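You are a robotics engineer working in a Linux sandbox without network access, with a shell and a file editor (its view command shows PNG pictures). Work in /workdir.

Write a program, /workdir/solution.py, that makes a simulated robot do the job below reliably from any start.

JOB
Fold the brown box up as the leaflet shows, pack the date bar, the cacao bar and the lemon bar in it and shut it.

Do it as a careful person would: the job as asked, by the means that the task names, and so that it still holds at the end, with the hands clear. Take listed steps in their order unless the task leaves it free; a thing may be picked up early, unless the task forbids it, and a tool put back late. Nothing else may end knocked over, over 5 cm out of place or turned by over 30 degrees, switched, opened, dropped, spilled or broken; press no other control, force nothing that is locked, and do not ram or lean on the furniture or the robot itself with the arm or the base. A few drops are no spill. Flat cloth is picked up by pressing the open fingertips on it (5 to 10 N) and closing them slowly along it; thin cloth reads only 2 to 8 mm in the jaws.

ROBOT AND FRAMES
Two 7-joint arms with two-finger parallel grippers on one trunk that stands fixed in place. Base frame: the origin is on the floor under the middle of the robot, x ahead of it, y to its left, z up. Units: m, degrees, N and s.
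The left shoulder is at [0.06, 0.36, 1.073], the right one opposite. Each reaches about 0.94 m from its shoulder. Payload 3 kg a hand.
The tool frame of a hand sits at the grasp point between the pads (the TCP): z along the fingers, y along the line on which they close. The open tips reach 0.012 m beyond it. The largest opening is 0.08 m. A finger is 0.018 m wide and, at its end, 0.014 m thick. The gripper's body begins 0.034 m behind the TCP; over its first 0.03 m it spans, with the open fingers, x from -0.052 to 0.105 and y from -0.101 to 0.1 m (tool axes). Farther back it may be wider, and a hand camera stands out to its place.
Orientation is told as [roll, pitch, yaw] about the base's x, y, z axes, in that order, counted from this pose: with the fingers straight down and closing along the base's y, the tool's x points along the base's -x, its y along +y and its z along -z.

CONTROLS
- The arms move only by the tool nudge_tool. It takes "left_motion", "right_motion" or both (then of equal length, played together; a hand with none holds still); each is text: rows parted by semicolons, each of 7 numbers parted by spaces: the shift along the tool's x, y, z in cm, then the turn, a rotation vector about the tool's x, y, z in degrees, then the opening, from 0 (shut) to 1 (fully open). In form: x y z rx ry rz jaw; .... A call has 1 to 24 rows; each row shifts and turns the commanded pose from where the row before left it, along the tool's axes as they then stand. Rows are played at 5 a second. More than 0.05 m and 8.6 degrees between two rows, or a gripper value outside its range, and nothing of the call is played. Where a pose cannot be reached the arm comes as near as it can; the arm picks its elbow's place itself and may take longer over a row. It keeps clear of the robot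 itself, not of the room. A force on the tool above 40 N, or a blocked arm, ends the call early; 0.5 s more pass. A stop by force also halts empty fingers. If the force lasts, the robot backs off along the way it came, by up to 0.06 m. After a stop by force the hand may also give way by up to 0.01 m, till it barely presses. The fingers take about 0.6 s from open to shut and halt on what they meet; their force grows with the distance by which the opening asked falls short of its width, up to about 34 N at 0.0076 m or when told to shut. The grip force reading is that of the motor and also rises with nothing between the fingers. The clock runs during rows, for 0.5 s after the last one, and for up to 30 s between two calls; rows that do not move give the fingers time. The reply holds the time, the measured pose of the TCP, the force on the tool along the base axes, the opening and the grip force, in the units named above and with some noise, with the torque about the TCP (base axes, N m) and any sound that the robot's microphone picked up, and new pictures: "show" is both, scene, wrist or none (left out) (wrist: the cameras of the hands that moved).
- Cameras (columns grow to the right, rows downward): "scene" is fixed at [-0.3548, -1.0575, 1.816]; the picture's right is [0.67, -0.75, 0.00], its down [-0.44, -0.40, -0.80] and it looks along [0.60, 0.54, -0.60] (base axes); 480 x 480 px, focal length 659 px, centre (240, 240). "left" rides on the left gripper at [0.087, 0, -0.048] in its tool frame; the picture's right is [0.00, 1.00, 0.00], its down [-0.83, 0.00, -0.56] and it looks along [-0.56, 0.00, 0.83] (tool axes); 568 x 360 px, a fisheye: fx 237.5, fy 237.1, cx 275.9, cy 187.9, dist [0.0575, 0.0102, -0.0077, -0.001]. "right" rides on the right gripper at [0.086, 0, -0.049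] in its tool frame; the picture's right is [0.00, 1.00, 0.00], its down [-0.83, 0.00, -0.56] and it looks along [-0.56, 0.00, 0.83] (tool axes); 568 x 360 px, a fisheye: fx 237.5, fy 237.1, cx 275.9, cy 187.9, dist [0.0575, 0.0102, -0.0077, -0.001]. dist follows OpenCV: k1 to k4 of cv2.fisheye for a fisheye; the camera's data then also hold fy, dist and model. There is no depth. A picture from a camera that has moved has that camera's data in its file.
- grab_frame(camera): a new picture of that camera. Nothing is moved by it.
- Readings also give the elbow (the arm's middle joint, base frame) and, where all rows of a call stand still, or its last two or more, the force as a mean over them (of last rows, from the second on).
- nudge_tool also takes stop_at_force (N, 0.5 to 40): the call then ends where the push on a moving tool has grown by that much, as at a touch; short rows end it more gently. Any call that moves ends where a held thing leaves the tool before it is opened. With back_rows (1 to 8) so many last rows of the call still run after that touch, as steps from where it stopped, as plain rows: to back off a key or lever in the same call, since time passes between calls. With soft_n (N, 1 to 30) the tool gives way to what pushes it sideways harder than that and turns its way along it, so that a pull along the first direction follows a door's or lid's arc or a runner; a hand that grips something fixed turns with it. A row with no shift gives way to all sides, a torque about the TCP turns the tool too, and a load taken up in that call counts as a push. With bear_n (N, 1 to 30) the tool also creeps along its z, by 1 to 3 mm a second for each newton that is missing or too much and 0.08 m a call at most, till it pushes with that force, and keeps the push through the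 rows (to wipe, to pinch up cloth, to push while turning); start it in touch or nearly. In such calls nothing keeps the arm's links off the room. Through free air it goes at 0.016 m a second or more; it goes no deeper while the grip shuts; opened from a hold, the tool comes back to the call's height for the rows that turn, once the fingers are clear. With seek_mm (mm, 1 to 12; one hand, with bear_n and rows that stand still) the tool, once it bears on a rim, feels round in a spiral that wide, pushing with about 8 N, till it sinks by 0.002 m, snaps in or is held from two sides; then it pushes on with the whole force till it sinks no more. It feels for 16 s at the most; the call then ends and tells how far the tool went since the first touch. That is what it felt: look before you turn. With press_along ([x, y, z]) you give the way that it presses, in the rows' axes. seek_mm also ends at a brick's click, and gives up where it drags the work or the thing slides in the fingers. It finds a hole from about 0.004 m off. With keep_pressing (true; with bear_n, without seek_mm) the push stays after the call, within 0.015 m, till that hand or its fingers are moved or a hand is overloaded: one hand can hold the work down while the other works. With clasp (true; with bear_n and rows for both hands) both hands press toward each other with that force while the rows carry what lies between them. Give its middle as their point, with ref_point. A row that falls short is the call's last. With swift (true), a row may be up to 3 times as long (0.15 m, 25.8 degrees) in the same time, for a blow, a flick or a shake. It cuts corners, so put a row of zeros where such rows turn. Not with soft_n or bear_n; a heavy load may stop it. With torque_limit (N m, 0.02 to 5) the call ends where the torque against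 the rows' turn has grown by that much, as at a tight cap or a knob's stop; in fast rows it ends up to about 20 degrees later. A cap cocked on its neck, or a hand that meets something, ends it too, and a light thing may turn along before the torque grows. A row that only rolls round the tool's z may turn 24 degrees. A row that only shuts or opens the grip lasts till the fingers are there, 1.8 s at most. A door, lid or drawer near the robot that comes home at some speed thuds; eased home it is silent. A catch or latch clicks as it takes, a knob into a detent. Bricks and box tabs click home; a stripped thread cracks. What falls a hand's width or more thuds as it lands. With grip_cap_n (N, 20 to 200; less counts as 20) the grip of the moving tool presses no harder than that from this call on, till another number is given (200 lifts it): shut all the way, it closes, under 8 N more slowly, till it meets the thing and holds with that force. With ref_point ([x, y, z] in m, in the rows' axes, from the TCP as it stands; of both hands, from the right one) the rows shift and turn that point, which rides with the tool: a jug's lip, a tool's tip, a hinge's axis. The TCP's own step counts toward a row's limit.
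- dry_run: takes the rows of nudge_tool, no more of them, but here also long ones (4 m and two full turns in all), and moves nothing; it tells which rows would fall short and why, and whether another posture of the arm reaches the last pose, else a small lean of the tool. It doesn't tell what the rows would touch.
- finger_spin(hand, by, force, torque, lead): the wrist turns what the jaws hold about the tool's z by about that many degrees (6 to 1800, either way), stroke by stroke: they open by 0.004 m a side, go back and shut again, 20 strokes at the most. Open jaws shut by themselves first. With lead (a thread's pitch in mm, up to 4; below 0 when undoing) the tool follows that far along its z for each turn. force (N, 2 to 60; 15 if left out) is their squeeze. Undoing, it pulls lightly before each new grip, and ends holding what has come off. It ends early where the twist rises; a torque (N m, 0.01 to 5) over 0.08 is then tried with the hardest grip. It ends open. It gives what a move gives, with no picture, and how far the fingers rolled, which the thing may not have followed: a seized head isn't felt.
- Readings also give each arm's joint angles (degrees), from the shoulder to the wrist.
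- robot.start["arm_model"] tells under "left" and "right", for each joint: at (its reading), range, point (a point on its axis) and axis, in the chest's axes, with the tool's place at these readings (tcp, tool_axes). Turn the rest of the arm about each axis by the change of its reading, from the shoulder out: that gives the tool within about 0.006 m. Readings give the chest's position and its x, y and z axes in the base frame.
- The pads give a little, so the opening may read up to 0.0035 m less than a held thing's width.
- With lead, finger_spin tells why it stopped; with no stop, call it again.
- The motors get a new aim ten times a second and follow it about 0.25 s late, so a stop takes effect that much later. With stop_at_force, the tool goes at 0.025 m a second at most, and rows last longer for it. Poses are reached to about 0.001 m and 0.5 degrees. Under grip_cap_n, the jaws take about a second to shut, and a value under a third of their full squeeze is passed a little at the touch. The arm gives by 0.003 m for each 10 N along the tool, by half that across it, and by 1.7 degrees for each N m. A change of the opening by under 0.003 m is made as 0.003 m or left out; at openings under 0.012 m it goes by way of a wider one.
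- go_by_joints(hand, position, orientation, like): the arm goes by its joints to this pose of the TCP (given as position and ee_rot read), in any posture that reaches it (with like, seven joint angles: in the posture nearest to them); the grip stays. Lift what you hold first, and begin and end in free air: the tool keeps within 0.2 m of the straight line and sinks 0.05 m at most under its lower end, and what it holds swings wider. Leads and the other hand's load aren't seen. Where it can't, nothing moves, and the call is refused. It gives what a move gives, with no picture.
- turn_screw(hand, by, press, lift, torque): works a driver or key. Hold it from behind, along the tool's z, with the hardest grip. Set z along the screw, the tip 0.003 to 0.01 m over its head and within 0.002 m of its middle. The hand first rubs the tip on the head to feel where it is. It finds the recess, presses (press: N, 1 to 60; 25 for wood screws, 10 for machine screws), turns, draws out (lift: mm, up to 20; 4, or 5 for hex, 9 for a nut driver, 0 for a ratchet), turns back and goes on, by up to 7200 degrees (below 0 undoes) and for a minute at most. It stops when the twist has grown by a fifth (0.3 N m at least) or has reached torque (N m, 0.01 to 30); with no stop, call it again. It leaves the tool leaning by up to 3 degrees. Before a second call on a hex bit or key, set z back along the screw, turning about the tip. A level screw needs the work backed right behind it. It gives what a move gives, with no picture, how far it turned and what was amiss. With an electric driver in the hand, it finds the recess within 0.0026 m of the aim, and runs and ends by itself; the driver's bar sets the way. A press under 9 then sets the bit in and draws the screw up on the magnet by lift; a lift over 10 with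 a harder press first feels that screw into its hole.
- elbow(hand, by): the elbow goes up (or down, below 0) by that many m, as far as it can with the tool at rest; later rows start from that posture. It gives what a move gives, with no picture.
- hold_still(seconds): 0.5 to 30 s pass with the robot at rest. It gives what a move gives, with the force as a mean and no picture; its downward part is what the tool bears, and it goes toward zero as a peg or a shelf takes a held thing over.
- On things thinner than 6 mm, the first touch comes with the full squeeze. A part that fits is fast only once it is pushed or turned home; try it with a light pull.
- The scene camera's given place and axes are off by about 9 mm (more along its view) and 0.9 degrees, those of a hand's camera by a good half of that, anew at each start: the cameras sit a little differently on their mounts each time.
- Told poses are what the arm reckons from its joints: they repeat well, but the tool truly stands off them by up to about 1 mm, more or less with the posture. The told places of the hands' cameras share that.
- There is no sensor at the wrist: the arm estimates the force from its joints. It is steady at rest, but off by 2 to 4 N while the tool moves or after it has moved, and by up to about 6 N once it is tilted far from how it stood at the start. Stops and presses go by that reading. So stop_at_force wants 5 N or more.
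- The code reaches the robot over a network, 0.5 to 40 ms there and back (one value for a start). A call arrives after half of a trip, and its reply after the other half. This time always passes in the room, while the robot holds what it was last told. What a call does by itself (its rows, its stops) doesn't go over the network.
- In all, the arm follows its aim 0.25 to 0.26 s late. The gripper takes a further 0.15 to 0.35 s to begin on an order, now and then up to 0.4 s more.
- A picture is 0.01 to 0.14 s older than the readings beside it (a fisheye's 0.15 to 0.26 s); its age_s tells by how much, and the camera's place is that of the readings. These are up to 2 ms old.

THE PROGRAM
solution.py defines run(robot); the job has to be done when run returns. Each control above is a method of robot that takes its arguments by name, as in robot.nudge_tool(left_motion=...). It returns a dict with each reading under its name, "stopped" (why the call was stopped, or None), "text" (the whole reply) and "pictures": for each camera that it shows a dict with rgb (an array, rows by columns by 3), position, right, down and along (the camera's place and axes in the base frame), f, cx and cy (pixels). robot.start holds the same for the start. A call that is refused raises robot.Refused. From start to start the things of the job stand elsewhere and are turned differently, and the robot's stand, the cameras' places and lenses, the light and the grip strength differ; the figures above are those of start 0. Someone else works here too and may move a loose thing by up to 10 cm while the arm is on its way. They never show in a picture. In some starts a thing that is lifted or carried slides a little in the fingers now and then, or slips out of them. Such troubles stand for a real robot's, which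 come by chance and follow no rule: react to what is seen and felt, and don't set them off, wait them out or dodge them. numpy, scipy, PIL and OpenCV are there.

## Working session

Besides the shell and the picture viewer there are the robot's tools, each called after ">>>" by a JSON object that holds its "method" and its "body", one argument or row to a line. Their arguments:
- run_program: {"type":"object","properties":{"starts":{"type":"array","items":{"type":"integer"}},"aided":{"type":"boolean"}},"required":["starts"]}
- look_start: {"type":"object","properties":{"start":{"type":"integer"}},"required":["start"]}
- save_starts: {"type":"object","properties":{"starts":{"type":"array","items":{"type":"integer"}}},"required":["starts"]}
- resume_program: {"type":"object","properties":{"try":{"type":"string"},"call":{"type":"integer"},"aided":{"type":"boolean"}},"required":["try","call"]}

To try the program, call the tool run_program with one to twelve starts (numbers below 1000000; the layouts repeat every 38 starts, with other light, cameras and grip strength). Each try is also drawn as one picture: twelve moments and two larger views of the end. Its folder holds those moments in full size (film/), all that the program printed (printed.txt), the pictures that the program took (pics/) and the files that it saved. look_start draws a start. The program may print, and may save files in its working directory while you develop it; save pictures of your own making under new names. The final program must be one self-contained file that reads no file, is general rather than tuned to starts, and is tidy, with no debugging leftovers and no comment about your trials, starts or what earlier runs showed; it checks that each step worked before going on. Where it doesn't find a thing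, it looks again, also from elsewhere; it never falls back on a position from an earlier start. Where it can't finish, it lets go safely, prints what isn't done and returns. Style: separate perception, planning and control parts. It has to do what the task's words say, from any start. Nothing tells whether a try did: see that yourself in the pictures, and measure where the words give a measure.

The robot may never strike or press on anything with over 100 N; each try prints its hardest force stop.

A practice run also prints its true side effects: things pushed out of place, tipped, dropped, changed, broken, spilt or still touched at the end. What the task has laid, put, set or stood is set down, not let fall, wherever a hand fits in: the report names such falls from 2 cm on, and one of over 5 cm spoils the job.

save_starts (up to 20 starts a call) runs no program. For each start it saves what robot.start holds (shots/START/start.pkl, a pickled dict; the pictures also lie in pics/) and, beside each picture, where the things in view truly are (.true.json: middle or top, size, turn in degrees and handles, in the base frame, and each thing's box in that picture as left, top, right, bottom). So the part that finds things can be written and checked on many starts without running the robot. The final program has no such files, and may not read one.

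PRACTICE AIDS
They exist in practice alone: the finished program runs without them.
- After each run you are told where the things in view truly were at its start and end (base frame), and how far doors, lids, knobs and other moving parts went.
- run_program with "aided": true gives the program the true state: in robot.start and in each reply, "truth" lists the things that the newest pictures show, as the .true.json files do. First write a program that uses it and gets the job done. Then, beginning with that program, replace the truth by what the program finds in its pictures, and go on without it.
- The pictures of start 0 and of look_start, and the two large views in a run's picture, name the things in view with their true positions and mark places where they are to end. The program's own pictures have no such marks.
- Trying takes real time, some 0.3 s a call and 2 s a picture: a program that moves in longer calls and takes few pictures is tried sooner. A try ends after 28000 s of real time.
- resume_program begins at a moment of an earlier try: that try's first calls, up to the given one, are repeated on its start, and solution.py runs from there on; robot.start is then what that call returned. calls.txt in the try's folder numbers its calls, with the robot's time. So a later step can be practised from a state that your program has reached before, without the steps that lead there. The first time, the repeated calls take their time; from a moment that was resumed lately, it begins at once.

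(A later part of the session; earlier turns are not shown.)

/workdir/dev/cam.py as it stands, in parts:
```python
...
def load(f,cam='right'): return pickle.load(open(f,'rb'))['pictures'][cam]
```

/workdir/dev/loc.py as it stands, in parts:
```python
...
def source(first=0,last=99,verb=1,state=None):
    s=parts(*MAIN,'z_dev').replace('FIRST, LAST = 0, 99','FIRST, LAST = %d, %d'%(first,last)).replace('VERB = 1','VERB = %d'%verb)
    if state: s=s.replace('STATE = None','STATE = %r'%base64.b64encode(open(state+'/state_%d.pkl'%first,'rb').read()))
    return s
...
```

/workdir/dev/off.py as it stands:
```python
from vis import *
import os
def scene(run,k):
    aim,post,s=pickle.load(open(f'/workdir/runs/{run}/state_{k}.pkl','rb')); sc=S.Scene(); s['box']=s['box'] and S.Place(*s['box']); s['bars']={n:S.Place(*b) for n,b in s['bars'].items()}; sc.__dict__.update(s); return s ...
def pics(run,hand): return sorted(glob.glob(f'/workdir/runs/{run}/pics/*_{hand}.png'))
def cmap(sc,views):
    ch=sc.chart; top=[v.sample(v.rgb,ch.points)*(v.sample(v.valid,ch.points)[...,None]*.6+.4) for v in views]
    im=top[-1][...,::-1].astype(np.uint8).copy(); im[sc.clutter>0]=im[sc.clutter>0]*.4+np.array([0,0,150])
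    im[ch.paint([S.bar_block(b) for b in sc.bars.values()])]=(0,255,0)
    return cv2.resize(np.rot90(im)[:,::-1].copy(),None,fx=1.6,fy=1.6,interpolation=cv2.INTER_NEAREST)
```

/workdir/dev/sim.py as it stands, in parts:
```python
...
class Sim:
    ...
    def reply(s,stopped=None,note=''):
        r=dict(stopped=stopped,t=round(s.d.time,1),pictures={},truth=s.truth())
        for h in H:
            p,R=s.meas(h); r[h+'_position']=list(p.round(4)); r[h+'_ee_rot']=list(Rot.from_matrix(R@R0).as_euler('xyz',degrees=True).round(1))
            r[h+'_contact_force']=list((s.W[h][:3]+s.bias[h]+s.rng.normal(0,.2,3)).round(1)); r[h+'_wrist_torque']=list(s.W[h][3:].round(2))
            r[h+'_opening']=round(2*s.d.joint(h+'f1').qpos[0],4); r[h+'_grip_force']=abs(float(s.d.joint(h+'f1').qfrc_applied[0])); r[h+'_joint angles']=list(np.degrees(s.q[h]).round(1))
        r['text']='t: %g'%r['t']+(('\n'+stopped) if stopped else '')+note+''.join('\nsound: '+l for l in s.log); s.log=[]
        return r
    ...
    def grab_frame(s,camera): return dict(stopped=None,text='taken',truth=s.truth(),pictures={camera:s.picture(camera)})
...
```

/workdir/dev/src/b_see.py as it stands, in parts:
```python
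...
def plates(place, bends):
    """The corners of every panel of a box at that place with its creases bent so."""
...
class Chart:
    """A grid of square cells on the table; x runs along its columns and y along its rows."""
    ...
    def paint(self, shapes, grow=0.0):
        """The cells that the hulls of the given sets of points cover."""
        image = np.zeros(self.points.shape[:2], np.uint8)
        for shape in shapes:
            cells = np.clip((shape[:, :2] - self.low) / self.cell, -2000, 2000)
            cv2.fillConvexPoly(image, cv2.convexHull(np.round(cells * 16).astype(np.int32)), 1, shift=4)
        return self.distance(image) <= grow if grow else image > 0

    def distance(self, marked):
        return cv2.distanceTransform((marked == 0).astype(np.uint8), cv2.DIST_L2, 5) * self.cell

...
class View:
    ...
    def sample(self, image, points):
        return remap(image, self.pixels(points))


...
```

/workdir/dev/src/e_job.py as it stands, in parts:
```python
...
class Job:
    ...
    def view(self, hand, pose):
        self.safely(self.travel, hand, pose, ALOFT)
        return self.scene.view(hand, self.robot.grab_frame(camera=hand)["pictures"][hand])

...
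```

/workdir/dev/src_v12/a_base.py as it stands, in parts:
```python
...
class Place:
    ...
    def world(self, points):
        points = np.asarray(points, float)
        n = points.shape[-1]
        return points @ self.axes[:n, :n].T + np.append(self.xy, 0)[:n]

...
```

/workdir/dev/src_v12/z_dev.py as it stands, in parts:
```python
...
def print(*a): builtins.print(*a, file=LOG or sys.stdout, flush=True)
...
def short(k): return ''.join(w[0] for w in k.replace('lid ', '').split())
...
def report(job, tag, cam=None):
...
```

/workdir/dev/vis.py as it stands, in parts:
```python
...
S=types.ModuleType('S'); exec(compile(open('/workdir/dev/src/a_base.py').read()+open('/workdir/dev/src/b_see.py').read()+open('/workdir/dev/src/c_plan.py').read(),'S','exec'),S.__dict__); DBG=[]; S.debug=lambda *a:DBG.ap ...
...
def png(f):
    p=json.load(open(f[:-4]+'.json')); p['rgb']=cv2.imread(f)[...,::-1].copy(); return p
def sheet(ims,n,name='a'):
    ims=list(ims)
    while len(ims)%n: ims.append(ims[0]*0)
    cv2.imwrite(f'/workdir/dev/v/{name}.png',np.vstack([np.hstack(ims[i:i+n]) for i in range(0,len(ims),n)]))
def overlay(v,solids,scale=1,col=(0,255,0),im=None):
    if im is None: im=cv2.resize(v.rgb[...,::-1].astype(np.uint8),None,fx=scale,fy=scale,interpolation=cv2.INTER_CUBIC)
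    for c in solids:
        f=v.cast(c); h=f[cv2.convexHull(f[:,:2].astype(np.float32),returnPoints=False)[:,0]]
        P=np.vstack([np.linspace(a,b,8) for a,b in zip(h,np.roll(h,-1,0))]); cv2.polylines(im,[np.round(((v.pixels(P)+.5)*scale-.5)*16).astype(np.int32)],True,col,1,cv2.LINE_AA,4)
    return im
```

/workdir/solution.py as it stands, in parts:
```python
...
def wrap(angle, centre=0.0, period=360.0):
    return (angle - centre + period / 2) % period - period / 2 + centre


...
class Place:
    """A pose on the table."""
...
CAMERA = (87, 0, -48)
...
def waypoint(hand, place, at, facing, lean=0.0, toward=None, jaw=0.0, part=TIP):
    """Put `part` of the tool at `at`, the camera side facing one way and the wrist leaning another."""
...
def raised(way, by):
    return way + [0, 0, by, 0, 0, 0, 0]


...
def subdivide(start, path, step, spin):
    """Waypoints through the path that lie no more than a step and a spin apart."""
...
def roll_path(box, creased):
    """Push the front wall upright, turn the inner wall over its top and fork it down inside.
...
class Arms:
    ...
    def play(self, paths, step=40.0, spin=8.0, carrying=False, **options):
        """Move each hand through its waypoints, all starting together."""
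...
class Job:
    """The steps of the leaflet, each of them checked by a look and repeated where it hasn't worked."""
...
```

```bash
cd /workdir/dev; cat probe.py; sed -n 1,40p loc.py | cut -c1-260; cat sub.py; cd ../runs; for r in 040_* 046_*; do t=$(awk '/^== 5/,/^== 6/' $r/log.txt | grep -m1 "^upright" | awk '{print $3}'); echo -n "$r $t : "; grep "^$t " $r/joints.txt | head -1 | awk '{printf "%d %d %d %d %d %d %d  ", $9,$10,$11,$12,$13,$14,$15}'; awk '/^== 5/,/^== 6/' $r/log.txt | grep -E "^freed" | sed -n 3p | cut -c1-62 | tr '\n' ' '; awk '/^== 5/,/^== 6/' $r/log.txt | grep -m1 LOOK | cut -c20-130; done
```

```text
import sys; sys.path.insert(0,'/workdir/dev')
from loc import *
s=source(0,99,1)
s=s.replace("radius = np.interp(a, [120, 180], [length - 12, length + 2] if length > 40 else [length - 6, length + 8])", sys.argv[1])
s+='''
def run(robot):
    job=Job(robot); arms=job.arms; box=Place(710.8,-201.5,-270.6); side=-1
    job.scene.box=box; job.scene.bends={"right side":89,"left side":89,"front wall":89,"wall top":87,"inner wall":92,"flap":61}
    enter,lift,over,leave=fold_path("right", box, (side * WING_X, 214), 90 - 90 * side, WING_L, 180, 25)
    hold=hold_down("left", box, (%s * side, 160), 90 + 90 * side, 20)
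    job.travel("right", raised(enter[0],10)); job.travel("left", raised(hold, PRESS+12))
    arms.play({"right": enter, "left": ease_down(hold)}, 7)
    for i,w in enumerate(lift+over[:6]):
        try: arms.play({"right":[w]},12)
        except Halt as e: print("HALT",e)
        T={t["name"]:t for t in robot.grab_frame(camera="left").get("truth",[])}
        if i>1: report(job,"row%%d"%%i); print("     ",[(short(k),T[k].get("now"),T[k].get("centre"),T[k].get("yaw")) for k in ("brown box","brown box left lid wing","brown box lid") if k in T])
'''%sys.argv[2]
open('/workdir/solution.py','w').write(s)
import sys,time,os,re,base64; sys.path.insert(0,'/workdir/dev'); from sim import *
import types
def parts(*fs): return ''.join(open('/workdir/dev/src/%s.py'%f).read() for f in fs)
MAIN=('a_base','b_see','c_plan','d_ctrl','e_job')
def source(first=0,last=99,verb=1,state=None):
    s=parts(*MAIN,'z_dev').replace('FIRST, LAST = 0, 99','FIRST, LAST = %d, %d'%(first,last)).replace('VERB = 1','VERB = %d'%verb)
    if state: s=s.replace('STATE = None','STATE = %r'%base64.b64encode(open(state+'/state_%d.pkl'%first,'rb').read()))
    return s
def final(): return re.sub(r'; report\(self.*\)\n','\n',re.sub(r'.*#dbg\n','',parts(*MAIN)))
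if __name__=='__main__':
    if sys.argv[1]=='final': open('/workdir/solution.py','w').write(final()); sys.exit()
    if sys.argv[1]=='build': open('/workdir/solution.py','w').write(source(*map(int,sys.argv[2:5]),*sys.argv[5:])); sys.exit()
    start,first,last=map(int,sys.argv[1:4]); kw=eval('dict(%s)'%(sys.argv[4] if len(sys.argv)>4 else ''))
    sol=types.ModuleType('sol'); sys.modules['sol']=sol; exec(compile(source(first,last,kw.pop('verb',1)),'sol','exec'),sol.__dict__)
    if 'patch' in kw: exec(kw.pop('patch'),sol.__dict__)
    t=time.time()
    if first: s=pickle.load(open(f'/tmp/snap_{start}_{first}.pkl','rb')); s.P.update(kw); s.calls=0
    else: s=Sim(start,**{'edge':.527,**kw})
    try: sol.run(s)
    finally:
        print('sim t %.0f real %.0f'%(s.d.time,time.time()-t),{sol.short(k):round(float(v)) for k,v in s.angles().items()}); pickle.dump((s.P,s.hist),open('/tmp/last.pkl','wb'))
def sub(f,a,b):
    f=f if '/' in f else '/workdir/dev/src/'+f+'.py'
    s=open(f).read(); assert a in s,(f,a); open(f,'w').write(s.replace(a,b))
040_start50 320.8 : -11 29 24 138 -7 9 -58  freed     t 351.7 | l e(0.9 -0.7 3.1) F(0.6 -0.3 7.0) w31.6 g2 .0, -188.4, 164.4 deg) err(1.0 -0.4 -0.6)
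040_start52 323.4 : -6 28 20 139 5 8 -68  freed     t 354.5 | l e(0.8 -1.4 2.4) F(0.6 -1.9 2.6) w31.1 g1 .9, -187.9, -195.3 deg) err(-0.1 1.1 -0.3)
040_start53 334.7 : -8 28 22 138 1 8 -65  freed     t 366.6 | l e(-1.0 -1.3 1.7) F(-0.9 0.4 7.9) w31.4 g .8, -190.2, -195.3 deg) err(0.8 -0.2 -0.3)
040_start55 315.2 : -11 29 24 138 -5 8 -60  freed     t 345.8 | l e(0.6 -1.8 3.5) F(1.1 0.3 4.7) w31.4 g1  .1, -189.5, 164.3 deg) err(0.1 0.5 -0.7)
040_start57 339.1 : -7 28 21 139 5 8 -68  freed     t 369.9 | l e(1.1 -1.7 4.3) F(-0.4 -0.7 3.6) w31.3 g .1, -189.6, -195.5 deg) err(0.1 -0.6 0.5)
040_start58 332.2 : -10 29 23 138 -3 8 -61  freed     t 362.9 | l e(0.6 -1.6 4.0) F(0.5 0.9 2.6) w31.2 g1  .4, -188.0, -195.0 deg) err(0.4 -0.0 -0.0)
040_start59 318.8 : -7 28 21 138 2 9 -65  freed     t 349.7 | l e(1.2 -1.7 4.5) F(-0.1 0.7 4.8) w31.4 g1 .1, -188.1, -195.6 deg) err(1.1 0.9 -0.6)
040_start60 338.1 : -7 28 21 138 3 8 -66  freed     t 368.7 | l e(0.4 -1.5 3.8) F(1.2 1.2 3.5) w31.0 g0  .0, -189.1, 164.7 deg) err(-0.0 -1.1 -0.3)
040_start61 333.3 : -9 29 23 138 0 9 -63  freed     t 364.6 | l e(0.2 -1.8 3.3) F(0.7 -1.0 4.3) w31.5 g1 .4, -186.2, -195.1 deg) err(1.4 0.8 -0.1)
040_start62 320.8 : -7 28 21 138 1 8 -65  freed     t 353.1 | l e(-0.6 -1.8 1.3) F(-1.0 -2.2 2.9) w31.4  .9, -187.1, 164.6 deg) err(-0.1 0.9 -0.4)
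040_start89 331.1 : -21 31 30 138 -24 10 -47  freed     t 360.9 | l e(0.6 -1.2 3.5) F(-1.5 0.1 4.8) w31.2 g1 .2, -199.7, 164.8 deg) err(0.2 0.3 -0.2)
040_start92 313.7 : -3 27 19 138 10 9 -71  freed     t 344.5 | l e(0.8 -1.6 3.2) F(-0.9 -3.4 3.3) w31.4 g .8, -187.4, 164.4 deg) err(0.8 1.6 0.4)
046_start122 336.0 : -8 28 22 138 0 8 -64  freed     t 366.4 | l e(1.2 -0.1 2.7) F(2.0 -0.9 3.0) w31.5 g1 .4, -188.8, -195.4 deg) err(1.4 -0.8 -0.4)
046_start123 315.2 : -8 28 21 138 2 8 -66  freed     t 346.2 | l e(0.2 -0.3 3.9) F(-0.3 -1.7 6.3) w31.3 g .5, -189.4, -195.4 deg) err(0.5 1.6 -0.4)
046_start124 333.0 : -8 28 22 138 3 8 -67  freed     t 363.9 | l e(0.8 -1.8 3.6) F(1.4 0.1 5.0) w31.3 g1  .3, -187.4, -195.2 deg) err(0.3 -0.4 -0.2) fw=38/37/34
046_start125 333.7 : 0 27 15 137 16 10 -76  freed     t 366.2 | l e(-0.4 -2.0 2.6) F(2.5 0.8 5.4) w31.2 g2 .2, -186.2, -195.0 deg) err(0.2 0.8 0.0)
046_start126 357.8 : -8 28 21 138 2 9 -65  freed     t 388.8 | l e(0.6 -1.0 3.5) F(-2.1 -0.5 4.7) w31.3 g .2, -188.5, 164.9 deg) err(0.2 -0.5 -0.1)
046_start127 364.3 : -13 29 24 138 -5 9 -60  freed     t 395.5 | l e(0.6 -0.6 4.1) F(-1.5 -0.8 6.3) w31.6 g .3, -198.7, 164.8 deg) err(1.3 0.3 -0.2) lfe=92/94/101
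046_start128 332.8 : -7 28 21 138 5 9 -68  freed     t 364.4 | l e(-0.4 -1.3 2.6) F(-0.5 2.2 3.8) w31.2 g .6, -186.9, -194.8 deg) err(0.6 1.1 0.2)
046_start129 315.8 : -7 28 21 138 4 8 -67  freed     t 346.2 | l e(1.2 -1.5 2.4) F(1.0 -2.5 3.6) w31.3 g2 .1, -189.3, -195.6 deg) err(0.1 0.7 -0.6)
046_start130 312.5 : -4 27 20 139 9 9 -71  freed     t 343.1 | l e(1.2 -1.3 3.0) F(-0.1 0.0 3.7) w31.2 g1 .9, -189.5, 164.7 deg) err(-0.1 0.5 -0.3)
046_start131 314.3 : -8 28 22 139 2 8 -66  freed     t 344.5 | l e(1.2 -1.6 3.2) F(-0.2 -1.0 6.9) w31.2 g .3, -190.4, 164.4 deg) err(0.3 0.6 -0.6)
046_start132 319.9 : -6 28 21 138 4 8 -67  freed     t 350.0 | l e(0.5 -2.2 4.0) F(0.1 1.2 5.8) w31.4 g1  .4, -186.9, -195.2 deg) err(0.4 0.1 -0.2)
046_start133 318.2 : -9 29 22 138 -1 8 -62  freed     t 349.0 | l e(0.9 -1.3 3.5) F(-1.8 2.0 5.0) w31.3 g1 .5, -190.9, -196.1 deg) err(0.5 0.1 -0.1)
```

```bash
cd /workdir/dev; cat > probe.py <<'E'
import sys; sys.path.insert(0,'/workdir/dev')
from loc import *
s=source(0,99,1)
s+='''
def run(robot):
    job=Job(robot); arms=job.arms; box=Place(630.3,-198.7,164.8)
    job.scene.box=box; job.scene.edge=531; job.scene.bends={"right side":68,"left side":68,"front wall":38}
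    enter,lift,over,down,pinch=roll_path(box,False)
    arms.aim["left"]=over[-1]
    pose=waypoint("right",box,(0,50,150),90+0,25,90,56,CAMERA)
    pose=waypoint("right",box,(10,45,150),90,15,90,56,CAMERA)
    pose[3]=wrap(pose[3],65)
    arms.play({"right":[raised(arms.aim["right"],20),pose,pose]})
    for i,w in enumerate([over[-1]]+subdivide(over[-1],down,5,8)):
        try: arms.play({"left":[w]},5)
        except Halt as e: print("HALT",e)
        T={t["name"]:t for t in robot.grab_frame(camera="right").get("truth",[])}
        report(job,"row%d"%i); print("     ",np.round(T["brown box"]["centre"],4),T["brown box"]["yaw"]," ".join("%s=%.0f"%(short(k[10:]),t["now"]) for k,t in T.items() if "now" in t and k.startswith("brown box ")))
        if arms.reply["stopped"]: break
'''
open('/workdir/solution.py','w').write(s)
E
python3 probe.py
```

```text
(no output)
```

>>> {"method": "resume_program", "body": {
  "try": "046_start127",
  "call": 196,
  "aided": true
}}

```text
start 127: the program crashed; ended at 402 s after 1 calls; force stops 1, the hardest at 40 N; side effects: bar box inner is still touched; picture: runs/047_start127/film.png
truly, at the start (base frame, m): brown box middle [0.722, -0.226, 0.741], turned 167.0 degrees; date bar middle [0.597, -0.035, 0.749], turned 76.0 degrees; brown box inside top [0.722, -0.228, 0.743], turned 167.0 degrees; cacao bar middle [0.87, 0.085, 0.749], turned -105.0 degrees; lemon bar middle [0.717, 0.002, 0.749], turned -170.0 degrees; pothos cutting middle [0.669, 0.185, 0.824], turned -20.0 degrees; pothos cutting middle [0.723, 0.185, 0.824], turned 20.0 degrees; glass tube middle [0.669, 0.275, 0.813], turned -90.0 degrees; brown box right lid wing middle [0.589, -0.383, 0.741], turned to 0.0 degrees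 (shut 90.0, open 0.0); glass tube middle [0.723, 0.275, 0.813], turned -90.0 degrees; pothos cutting middle [0.777, 0.185, 0.824], turned -5.0 degrees; brown box right back ear middle [0.601, -0.292, 0.741], turned to 0.0 degrees (shut 90.0, open 0.0); brown box lid middle [0.68, -0.402, 0.741], turned to 0.0 degrees (shut 90.0, open 0.0); brown box lid flap middle [0.661, -0.483, 0.741], turned to 0.0 degrees (shut 90.0, open 0.0); glass tube middle [0.777, 0.275, 0.813], turned -90.0 degrees; brown box back wall middle [0.701, -0.317, 0.741], turned to -0.0 degrees (shut 90.0, open 0.0)
truly, at the end (base frame, m): brown box middle [0.629, -0.209, 0.741], turned 163.0 degrees; date bar middle [0.597, -0.035, 0.749], turned 76.0 degrees; brown box inside top [0.629, -0.211, 0.743], turned 163.0 degrees; cacao bar middle [0.87, 0.085, 0.749], turned -105.0 degrees; lemon bar middle [0.717, 0.002, 0.749], turned -170.0 degrees; brown box wall top middle [0.65, -0.14, 0.785], turned to 82.1 degrees (shut 90.0, open 0.0); brown box inner wall middle [0.643, -0.163, 0.788], turned to 6.5 degrees (shut 90.0, open 0.0); brown box front wall middle [0.651, -0.139, 0.763], turned to 84.7 degrees (shut 90.0, open 0.0); brown box left front ear middle [0.702, -0.164, 0.765], turned to 98.4 degrees (shut 90.0, open 0.0); brown box right front ear middle [0.596, -0.128, 0.764], turned to 91.5 degrees (shut 90.0, open 0.0); brown box left side middle [0.709, -0.233, 0.763], turned to 86.0 degrees (shut 90.0, open 0.0); brown box right side middle [0.55, -0.185, 0.763], turned to 86.8 degrees (shut 90.0, open 0.0); brown box right back ear middle [0.554, -0.256, 0.764], turned to 92.6 degrees (shut 90.0, open 0.0); brown box left back ear middle [0.666, -0.29, 0.765], turned to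 93.2 degrees (shut 90.0, open 0.0); brown box back wall middle [0.602, -0.298, 0.741], turned to -0.0 degrees (shut 90.0, open 0.0); brown box lid middle [0.577, -0.383, 0.742], turned to 0.0 degrees (shut 90.0, open 0.0)
truly, parts that move: brown box right lid wing turns from 90 (shut) to 0 (open) degrees: 0 at the start, 0 to 0.2 on the way, 0.2 at the end; brown box right back ear turns from 90 (shut) to 0 (open) degrees: 0 at the start, -3.9 to 172 on the way, 92.6 at the end; brown box lid turns from 90 (shut) to 0 (open) degrees: 0 at the start, -0.2 to 0.2 on the way, 0 at the end; brown box lid flap turns from 90 (shut) to 0 (open) degrees: 0 at the start, 0 to 0 on the way, 0 at the end; brown box back wall turns from 90 (shut) to 0 (open) degrees: -0 at the start, -1 to 0.7 on the way, -0 at the end; brown box right side turns from 90 (shut) to 0 (open) degrees: 0 at the start, 0 to 136.8 on the way, 86.8 at the end; brown box front wall turns from 90 (shut) to 0 (open) degrees: -0 at the start, -0 to 92.9 on the way, 84.7 at the end; brown box right front ear turns from 90 (shut) to 0 (open) degrees: -0 at the start, -3.9 to 172 on the way, 91.5 at the end
  > right hand out of reach, approached as far as the arm can: row 14 (row 14: the arm would meet the other arm; short by 0.02 m and 1.0 degrees)
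  > stopped in row 14 (right hand): the force on the tool passed its limit at 40 N (the readings are from after the stop) (hand on the other arm); the commanded pose is now the measured one
Traceback (most recent call last):
  File "solution.py", line 1600, in run
    arms.play({"right":[raised(arms.aim["right"],20),pose,pose]})
    ~~~~~~~~~^^^^^^^^^^^^^^^^^^^^^^^^^^^^^^^^^^^^^^^^^^^^^^^^^^^^
  File "solution.py", line 944, in play
    raise Halt(self.reply["stopped"])
<run_path>.Halt: stopped in row 14 (right hand): the force on the tool passed its limit at 40 N (the readings are from after the stop) (hand on the other arm); the commanded pose is now the measured one
```

```bash
cd /workdir/dev; cat > probe.py <<'E'
import sys; sys.path.insert(0,'/workdir/dev')
from loc import *
s=source(0,99,1)
s+='''
def run(robot):
    job=Job(robot); arms=job.arms; box=Place(630.3,-198.7,164.8)
    job.scene.box=box; job.scene.edge=531; job.scene.bends={"right side":68,"left side":68,"front wall":38}
    enter,lift,over,down,pinch=roll_path(box,False)
    arms.aim["left"]=over[-1]
    pose=waypoint("right",box,(0,190,150),90,25,90,56,CAMERA)
    print(pose, arms.aim["right"])
    for i,w in enumerate([over[-1]]+subdivide(over[-1],down,5,8)):
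        try: arms.play({"left":[w]},5)
        except Halt as e: print("HALT",e)
        T={t["name"]:t for c in ("left","scene") for t in robot.grab_frame(camera=c).get("truth",[])}
        report(job,"row%d"%i); print("     ",np.round(T["brown box"]["centre"],4),T["brown box"]["yaw"]," ".join("%s=%.0f"%(short(k[10:]),t["now"]) for k,t in T.items() if "now" in t and k.startswith("brown box ")))
        if arms.reply["stopped"]: break
'''
open('/workdir/solution.py','w').write(s)
E
python3 probe.py
```

```text
(no output)
```

>>> {"method": "resume_program", "body": {
  "try": "046_start127",
  "call": 196,
  "aided": true
}}

```text
start 127: the program ran to its end; ended at 405 s after 21 calls; force stops 1, the hardest at 41 N; side effects: bar box inner is still touched; picture: runs/048_start127/film.png
truly, at the start (base frame, m): brown box middle [0.722, -0.226, 0.741], turned 167.0 degrees; date bar middle [0.597, -0.035, 0.749], turned 76.0 degrees; brown box inside top [0.722, -0.228, 0.743], turned 167.0 degrees; cacao bar middle [0.87, 0.085, 0.749], turned -105.0 degrees; lemon bar middle [0.717, 0.002, 0.749], turned -170.0 degrees; pothos cutting middle [0.669, 0.185, 0.824], turned -20.0 degrees; pothos cutting middle [0.723, 0.185, 0.824], turned 20.0 degrees; glass tube middle [0.669, 0.275, 0.813], turned -90.0 degrees; brown box right lid wing middle [0.589, -0.383, 0.741], turned to 0.0 degrees (shut 90.0, open 0.0); glass tube middle [0.723, 0.275, 0.813], turned -90.0 degrees; pothos cutting middle [0.777, 0.185, 0.824], turned -5.0 degrees; brown box right back ear middle [0.601, -0.292, 0.741], turned to 0.0 degrees (shut 90.0, open 0.0); brown box lid middle [0.68, -0.402, 0.741], turned to 0.0 degrees (shut 90.0, open 0.0);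 brown box lid flap middle [0.661, -0.483, 0.741], turned to 0.0 degrees (shut 90.0, open 0.0); glass tube middle [0.777, 0.275, 0.813], turned -90.0 degrees; brown box back wall middle [0.701, -0.317, 0.741], turned to -0.0 degrees (shut 90.0, open 0.0)
truly, at the end (base frame, m): brown box middle [0.633, -0.213, 0.741], turned 163.0 degrees; date bar middle [0.597, -0.035, 0.749], turned 76.0 degrees; brown box inside top [0.632, -0.214, 0.743], turned 163.0 degrees; cacao bar middle [0.87, 0.085, 0.749], turned -105.0 degrees; lemon bar middle [0.717, 0.002, 0.749], turned -170.0 degrees; brown box wall top middle [0.653, -0.148, 0.785], turned to 87.8 degrees (shut 90.0, open 0.0); brown box inner wall middle [0.646, -0.171, 0.781], turned to 10.7 degrees (shut 90.0, open 0.0); brown box front wall middle [0.654, -0.144, 0.763], turned to 90.3 degrees (shut 90.0, open 0.0); brown box left front ear middle [0.704, -0.169, 0.763], turned to 101.6 degrees (shut 90.0, open 0.0); brown box right front ear middle [0.6, -0.134, 0.763], turned to 96.4 degrees (shut 90.0, open 0.0); brown box left side middle [0.711, -0.237, 0.763], turned to 90.1 degrees (shut 90.0, open 0.0); brown box right side middle [0.555, -0.188, 0.763], turned to 89.3 degrees (shut 90.0, open 0.0); brown box left back ear middle [0.668, -0.293, 0.763], turned to 93.2 degrees (shut 90.0, open 0.0); brown box right back ear middle [0.558, -0.259, 0.763], turned to 92.6 degrees (shut 90.0, open 0.0); brown box back wall middle [0.605, -0.302, 0.742], turned to 0.0 degrees (shut 90.0, open 0.0); brown box lid flap middle [0.554, -0.465, 0.742], turned to 0.0 degrees (shut 90.0, open 0.0)
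truly, parts that move: brown box right lid wing turns from 90 (shut) to 0 (open) degrees: 0 at the start, 0 to 0 on the way, 0 at the end; brown box right back ear turns from 90 (shut) to 0 (open) degrees: 0 at the start, 0 to 92.6 on the way, 92.6 at the end; brown box lid turns from 90 (shut) to 0 (open) degrees: 0 at the start, 0 to 0 on the way, 0 at the end; brown box lid flap turns from 90 (shut) to 0 (open) degrees: 0 at the start, 0 to 0 on the way, 0 at the end; brown box back wall turns from 90 (shut) to 0 (open) degrees: -0 at the start, -0 to -0 on the way, 0 at the end; brown box wall top turns from 90 (shut) to 0 (open) degrees: 84 at the start, 84 to 93.3 on the way, 87.8 at the end; brown box inner wall turns from 90 (shut) to 0 (open) degrees: 8.3 at the start, 8.3 to 14.9 on the way, 10.7 at the end; brown box front wall turns from 90 (shut) to 0 (open) degrees: 85.4 at the start, 85.4 to 90.4 on the way, 90.3 at the end
[ 606.47603714 -286.38675063  143.26501499   74.8          24.12541236
   -6.55472947   56.        ] [ 5.00200000e+02 -6.04600000e+02  1.94900000e+02  7.49013090e+01
  4.19887286e-01  4.04589152e-01  2.96000000e+01]
row0      t 399.6 | l e(0.4 -0.6 3.8) F(-1.2 -1.2 5.7) w31.6 g2 | r e(-0.2 0.0 -0.1) F(-0.8 0.2 2.4) w29.6 g0
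      [ 0.629 -0.209  0.741] 163.0 wt=84 iw=8 fw=86 lfe=99 rfe=93 ls=87 rs=87 lbe=93 rbe=93 bw=0 f=0
row1      t 400.6 | l e(1.0 -1.5 5.5) F(0.3 -3.9 9.2) w32.0 g3 | r e(-0.5 -0.3 -0.2) F(-0.6 0.3 2.1) w29.6 g0
      [ 0.63  -0.209  0.741] 163.0 wt=93 fw=89 iw=9 lfe=103 rfe=96 ls=92 rs=90 lbe=93 rbe=93 bw=-0 f=0
row2      t 401.5 | l e(1.5 -1.5 9.5) F(-2.4 1.2 14.1) w31.4 g1 | r e(-0.4 0.1 0.0) F(-0.9 0.1 2.1) w29.6 g0
      [ 0.63  -0.209  0.741] 163.0 wt=93 iw=10 fw=89 lfe=103 rfe=95 ls=92 rs=90 lbe=93 rbe=93 bw=0 f=0
row3      t 402.3 | l e(1.8 -1.1 13.5) F(-5.5 5.5 22.0) w31.0 g0 | r e(-0.6 0.2 0.1) F(-1.1 0.0 2.1) w29.6 g0
      [ 0.63  -0.209  0.741] 163.0 wt=93 iw=11 fw=89 lfe=102 rfe=95 ls=92 rs=90 lbe=93 rbe=93 bw=0 f=0
row4      t 403.1 | l e(2.6 -1.9 17.7) F(-6.2 5.7 26.5) w30.8 g0 | r e(-0.8 0.2 0.2) F(-1.0 0.2 1.9) w29.6 g0
      [ 0.631 -0.21   0.741] 163.0 wt=93 iw=12 fw=89 lfe=102 rfe=95 ls=92 rs=90 lbe=93 rbe=93 bw=0 f=0
row5      t 404.0 | l e(3.7 -3.2 21.5) F(-6.2 7.5 32.7) w30.2 g0 | r e(-0.8 0.3 0.3) F(-0.9 0.1 1.9) w29.6 g0
      [ 0.632 -0.212  0.741] 163.0 wt=92 iw=15 fw=89 lfe=101 rfe=95 ls=92 rs=90 lbe=93 rbe=93 bw=0 f=0
  > stopped in row 1 (left hand): the force on the tool passed its limit at 41 N (the readings are from after the stop); the commanded pose is now the measured one
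HALT stopped in row 1 (left hand): the force on the tool passed its limit at 41 N (the readings are from after the stop); the commanded pose is now the measured one
row6      t 405.0 | l e(0.0 0.0 0.0) F(-2.0 1.7 8.0) w31.0 g0 | r e(-0.4 -0.3 -0.2) F(-1.0 0.1 1.9) w29.6 g0
      [ 0.633 -0.213  0.741] 163.0 wt=88 iw=11 fw=90 lfe=102 rfe=96 ls=90 rs=89 lbe=93 rbe=93 bw=0 f=0
```

```bash
cd /workdir/runs; awk '/^== 3/,/^== 4/' 046_start127/log.txt | grep -E "LOOK|areas|pinched" | cut -c1-170; grep -nE " 35[0-9]\.. s" 040_start50/calls.txt; for r in 040_* 046_*; do echo -n "$r: "; awk '/^== 3/,/^== 4/' $r/log.txt | grep -oE "areas \[ *0\. +-?[0-9]+\. +-?[0-9]+\.\]" | sed 's/areas \[ *0\.//; s/\]//' | tr -s ' ' | tr '\n' '|'; echo; done
```

```text
pinched   t 148.7 | l e(0.5 1.1 -0.3) F(0.2 0.6 0.3) w2.8 g27 | r e(-0.6 -0.4 -0.4) F(-2.2 -1.4 2.9) w6.2 g26
    LOOK t 163 (534.9, -267.6, 272.8 deg) err(1.9 0.4 -0.2)
      . GOAL front (530.0, -264.4, 270.0 deg) ; areas [    0.  -891. -1522.] ; share 0.88
pinched   t 180.2 | l e(1.4 0.6 0.6) F(0.7 1.5 0.8) w5.8 g25 | r e(-1.4 -1.1 -0.3) F(-3.5 -0.7 2.9) w2.8 g26
    LOOK t 205 (532.4, -266.6, 274.5 deg) err(1.4 1.4 -0.5)
      . GOAL front (530.0, -264.4, 270.0 deg) ; UNWOUND right [-17.1, -2.6, -12.0, 132.8, -0.5, 49.5, -28.7] ; areas [    0.  -801. -1727.] ; share 0.89
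pinched   t 221.8 | l e(-0.6 -0.1 -0.4) F(-3.4 -1.6 1.2) w2.8 g26 | r e(0.4 -0.6 0.7) F(2.2 -0.3 1.1) w6.2 g26
    LOOK t 236 (529.2, -267.9, 272.7 deg) err(1.2 1.1 -0.3)
      . GOAL front (530.0, -264.4, 270.0 deg) ; areas [    0.  -826. -1770.] ; share 0.91
pinched   t 252.6 | l e(-0.8 0.7 0.6) F(-3.0 2.0 0.2) w6.8 g26 | r e(-0.1 -0.7 0.9) F(1.9 -1.2 3.2) w2.8 g26
    LOOK t 268 (531.5, -266.3, 270.8 deg) err(0.5 0.7 -0.2) lfe=0/-0/92
      . GOAL front (530.0, -264.4, 270.0 deg) ; areas [  0. 123. 317.] ; share 0.85
pinched   t 289.9 | l e(-0.1 1.6 0.2) F(-2.0 1.0 0.3) w7.0 g11 | r e(0.6 -0.0 0.7) F(1.6 -0.3 3.3) w2.8 g26
    LOOK t 304 (534.7, -264.1, 268.8 deg) err(0.7 0.9 -0.2) rfe=92/97/93 lfe=92/94/102
      . GOAL front (530.0, -264.4, 270.0 deg) ; areas [   0. -240. -264.] ; share 0.87
179:179 351.7 s nudge_tool
180:180 354.8 s nudge_tool
181:181 356.5 s nudge_tool
182:182 358.0 s nudge_tool
183:183 359.3 s nudge_tool
040_start50:  -860. -1498.| -809. -1748.| -830. -1781.| -530. -1272.|
040_start52:  -862. -1526.| -755. -1695.| -806. -1733.| -493. -1068.|
040_start53:  -865. -1511.| -761. -1712.| -802. -1768.| -737. -1372.|
040_start55:  -866. -1514.| -794. -1734.| -799. -1710.| -457. -1194.|
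040_start57:  -862. -1522.| -784. -1718.| -884. -1821.| -686. -1409.|
040_start58:  -874. -1534.| -786. -1710.| -804. -1742.| -635. -1384.|
040_start59:  -864. -1536.| -797. -1737.| -826. -1778.| -505. -1158.|
040_start60:  -865. -1486.| -769. -1697.| -791. -1730.| -612. -1355.|
040_start61:  -802. -1514.| -793. -1716.| -801. -1740.| -626. -1373.|
040_start62:  -876. -1519.| -816. -1736.| -834. -1787.| -631. -1329.|
040_start89:  -863. -1547.| -774. -1694.| -814. -1750.| -249. -493.|
040_start92:  -891. -1507.| -813. -1731.| -848. -1784.| -468. -826.|
046_start122:  -836. -1496.| -774. -1721.| -784. -1683.| -665. -1392.|
046_start123:  -896. -1524.| -825. -1733.| -825. -1785.| -472. -1190.|
046_start124:  -897. -1498.| -787. -1735.| -802. -1784.| -483. -1219.|
046_start125:  -839. -1483.| -792. -1716.| -742. -1690.| -681. -1368.|
046_start126:  -787. -1466.| -773. -1737.| -785. -1705.| -700. -1416.|
046_start127:  -891. -1522.| -801. -1727.| -826. -1770.| 123. 317.| -240. -264.|
046_start128:  -814. -1459.| -777. -1704.| -780. -1721.| -577. -1371.|
046_start129:  -861. -1545.| -816. -1703.| -805. -1724.| -603. -1358.|
046_start130:  -861. -1523.| -845. -1757.| -816. -1747.| -736. -1430.|
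046_start131:  -889. -1519.| -819. -1735.| -835. -1779.| -548. -1212.|
046_start132:  -806. -1480.| -838. -1749.| -781. -1721.| -73. -567.|
046_start133:  -832. -1512.| -832. -1772.| -796. -1732.| -529. -1271.|
```

```bash
cd /workdir/dev; cat > /tmp/e.py <<'E'
import sys; sys.path.insert(0,'/workdir/dev')
from off import *
ims=[]
for run in sys.argv[1:]:
    sc=scene(run,4)
    P=pics(run,'right'); pos=np.array([json.load(open(p[:-4]+'.json'))['position'] for p in P])*1000
    g=sc.box.world((0,70))
    idx=[i for i in range(len(P)) if np.linalg.norm(pos[i][:2]-g)<20]
    v=sc.view('right',png(P[idx[-2]]))
    im=overlay(v,S.plates(sc.box,sc.bends),1)
    ev=((v.evidence['card']+1)*127).astype(np.uint8)
    ims.append(np.vstack([v.rgb[:260,:,::-1].astype(np.uint8),cv2.cvtColor(ev,cv2.COLOR_GRAY2BGR)[:260]]))
sheet(ims,2)
E
python3 /tmp/e.py 046_start127 046_start132 040_start89 046_start130
```

```text
(no output)
```

View /workdir/dev/v/a.png

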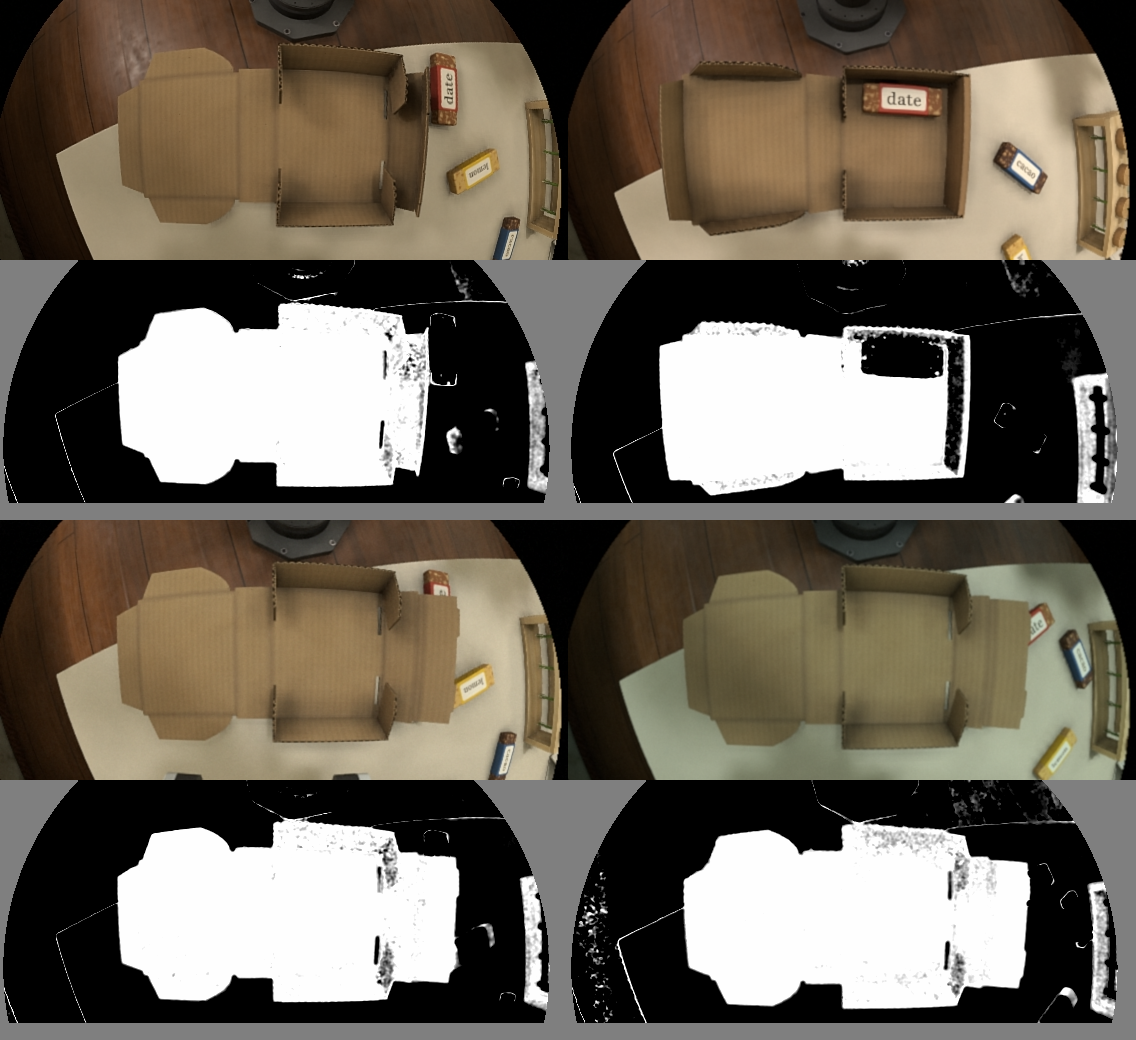

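```bash
cd /workdir/dev; cat > /tmp/e.py <<'E'
import sys; sys.path.insert(0,'/workdir/dev')
from off import *
ims=[]
for run in sys.argv[1:]:
    sc=scene(run,4)
    P=pics(run,'right'); J=[json.load(open(p[:-4]+'.json')) for p in P]; pos=np.array([j['position'] for j in J])*1000
    g=sc.box.world((0,70))
    idx=[i for i in range(len(P)) if np.linalg.norm(pos[i][:2]-g)<20 and abs(J[i]['right'][0])>.9]
    v=sc.view('right',png(P[idx[-2]]))
    im=overlay(v,S.plates(sc.box,{**sc.bends,'left front ear':0}),1)
    ev=((v.evidence['card']+1)*127).astype(np.uint8)
    ims.append(np.vstack([im[:260],cv2.cvtColor(ev,cv2.COLOR_GRAY2BGR)[:260]]))
sheet(ims,2)
E
python3 /tmp/e.py 046_start127 046_start132 040_start89 046_start130
```

```text
(no output)
```

View /workdir/dev/v/a.png

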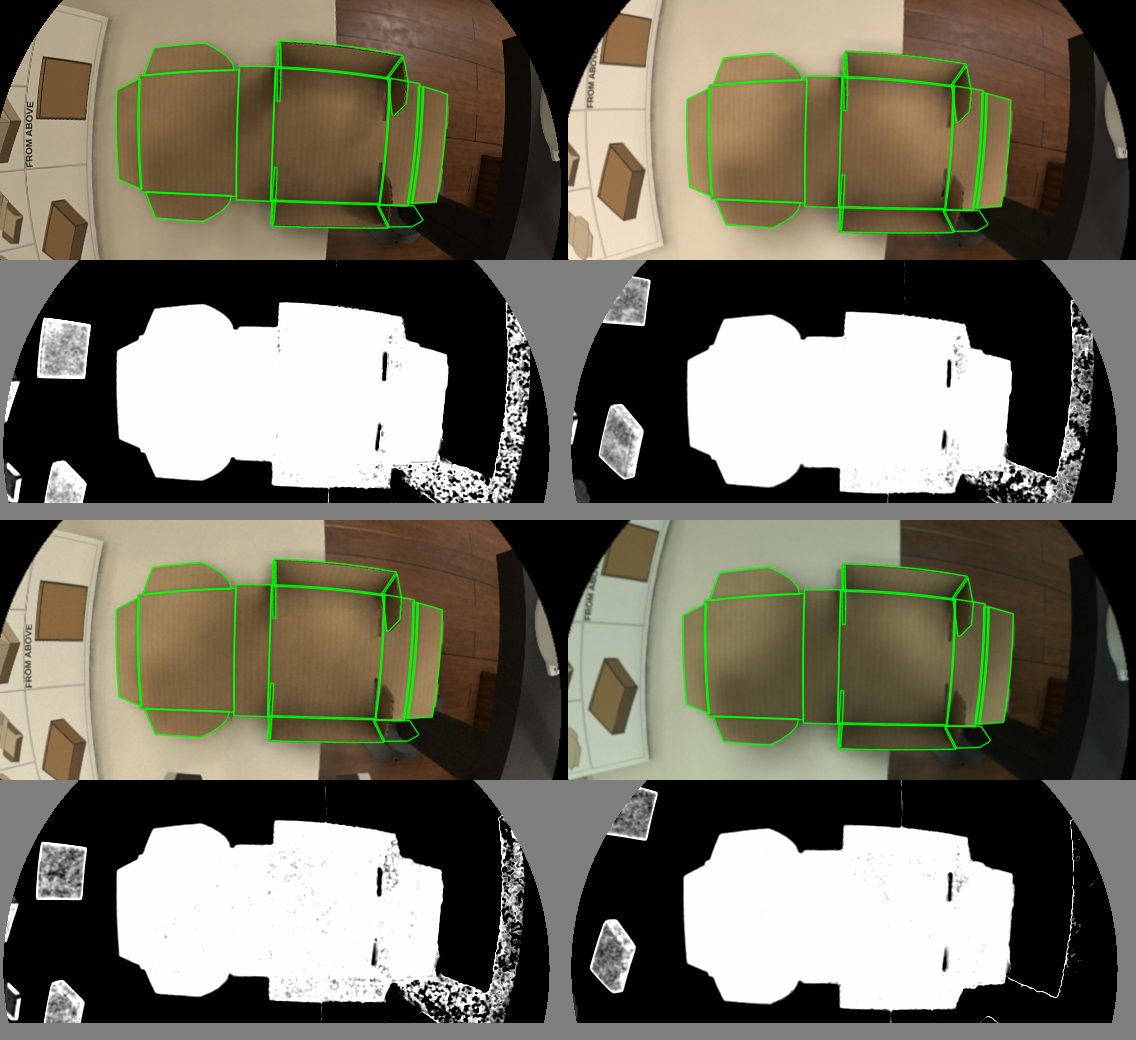

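```bash
cd /workdir/dev; cat > /tmp/e2.py <<'E'
import sys; sys.path.insert(0,'/workdir/dev')
from off import *
for run in sorted(os.path.basename(r) for a in ('039','040','046') for r in glob.glob('/workdir/runs/%s_start*'%a)):
    if not os.path.exists(f'/workdir/runs/{run}/state_4.pkl'): continue
    sc=scene(run,4)
    P=pics(run,'right'); J=[json.load(open(p[:-4]+'.json')) for p in P]; pos=np.array([j['position'] for j in J])*1000
    g=sc.box.world((0,70))
    idx=[i for i in range(len(P)) if np.linalg.norm(pos[i][:2]-g)<20 and abs(J[i]['right'][0])>.9]
    v=sc.view('right',png(P[idx[-2]]))
    red=cv2.GaussianBlur(v.rgb,(0,0),.9)[...,0]
    ch=S.Chart(sc.box.xy-380,sc.box.xy+380,2.)
    a=ch.paint(map(v.cast,S.plates(sc.box,sc.bends))); b=ch.paint(map(v.cast,S.plates(sc.box,{**sc.bends,'left front ear':0})))
    inner=ch.distance(~a)>3; out=b&(ch.distance(a)>4)
    r=v.sample(red,ch.points)
    print(run,'card',np.percentile(r[inner],[.2,1,5,50]).round(),'behind',np.percentile(r[out],[5,50,90]).round(),'median all',np.median(red[v.valid>0]).round(), 'p90',np.percentile(red[v.valid>0],90).round())
E
python3 /tmp/e2.py
```

```text
039_start106 card [ 42.  53.  70. 116.] behind [38. 47. 51.] median all 122.0 p90 200.0
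039_start109 card [ 39.  50.  71. 120.] behind [18. 19. 43.] median all 126.0 p90 208.0
039_start38 card [ 35.  45.  64. 110.] behind [17. 40. 44.] median all 112.0 p90 192.0
039_start40 card [ 35.  45.  64. 106.] behind [15. 24. 36.] median all 110.0 p90 174.0
039_start43 card [ 40.  50.  65. 114.] behind [27. 46. 48.] median all 118.0 p90 206.0
039_start44 card [ 38.  48.  67. 106.] behind [31. 37. 43.] median all 110.0 p90 191.0
039_start45 card [ 36.  46.  65. 108.] behind [24. 33. 39.] median all 110.0 p90 177.0
039_start47 card [29. 38. 53. 86.] behind [22. 30. 32.] median all 87.0 p90 153.0
039_start48 card [ 44.  56.  79. 131.] behind [38. 49. 56.] median all 134.0 p90 224.0
039_start80 card [ 38.  51.  74. 126.] behind [25. 35. 39.] median all 131.0 p90 216.0
039_start89 card [ 39.  52.  75. 123.] behind [16. 19. 32.] median all 125.0 p90 196.0
039_start92 card [ 35.  47.  68. 110.] behind [17. 43. 47.] median all 113.0 p90 190.0
040_start50 card [27. 38. 55. 96.] behind [14. 32. 35.] median all 100.0 p90 166.0
040_start52 card [ 37.  49.  65. 111.] behind [18. 41. 48.] median all 117.0 p90 208.0
040_start53 card [ 33.  45.  64. 107.] behind [29. 35. 39.] median all 110.0 p90 186.0
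040_start55 card [ 45.  57.  79. 128.] behind [20. 45. 50.] median all 131.0 p90 214.0
040_start57 card [32. 42. 56. 93.] behind [24. 32. 37.] median all 96.0 p90 178.0
040_start58 card [ 36.  48.  65. 106.] behind [40. 49. 53.] median all 111.0 p90 197.0
040_start59 card [ 41.  53.  74. 125.] behind [19. 48. 54.] median all 128.0 p90 210.0
040_start60 card [ 41.  53.  75. 119.] behind [34. 49. 51.] median all 124.0 p90 201.0
040_start61 card [29. 39. 57. 95.] behind [24. 29. 38.] median all 95.0 p90 156.0
040_start62 card [ 37.  48.  71. 120.] behind [19. 41. 45.] median all 122.0 p90 197.0
040_start89 card [ 42.  55.  77. 126.] behind [18. 21. 59.] median all 127.0 p90 201.0
040_start92 card [30. 41. 61. 99.] behind [13. 15. 30.] median all 103.0 p90 175.0
046_start122 card [ 38.  48.  68. 113.] behind [39. 49. 52.] median all 118.0 p90 191.0
046_start123 card [ 40.  54.  76. 130.] behind [19. 42. 52.] median all 134.0 p90 233.0
046_start124 card [ 43.  55.  79. 127.] behind [36. 44. 68.] median all 135.0 p90 228.0
046_start125 card [ 44.  57.  81. 137.] behind [24. 58. 64.] median all 142.0 p90 223.0
046_start126 card [ 33.  43.  61. 102.] behind [30. 35. 39.] median all 108.0 p90 184.0
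046_start127 card [ 30.  40.  62. 107.] behind [12. 14. 38.] median all 112.0 p90 172.0
046_start128 card [ 42.  54.  72. 120.] behind [39. 45. 49.] median all 125.0 p90 212.0
046_start129 card [ 38.  49.  71. 130.] behind [20. 34. 39.] median all 129.0 p90 189.0
046_start130 card [29. 40. 58. 95.] behind [11. 12. 31.] median all 98.0 p90 171.0
046_start131 card [ 33.  44.  64. 108.] behind [14. 34. 38.] median all 110.0 p90 180.0
046_start132 card [ 41.  56.  81. 131.] behind [18. 20. 40.] median all 135.0 p90 217.0
046_start133 card [ 42.  53.  75. 119.] behind [27. 40. 46.] median all 124.0 p90 209.0
```

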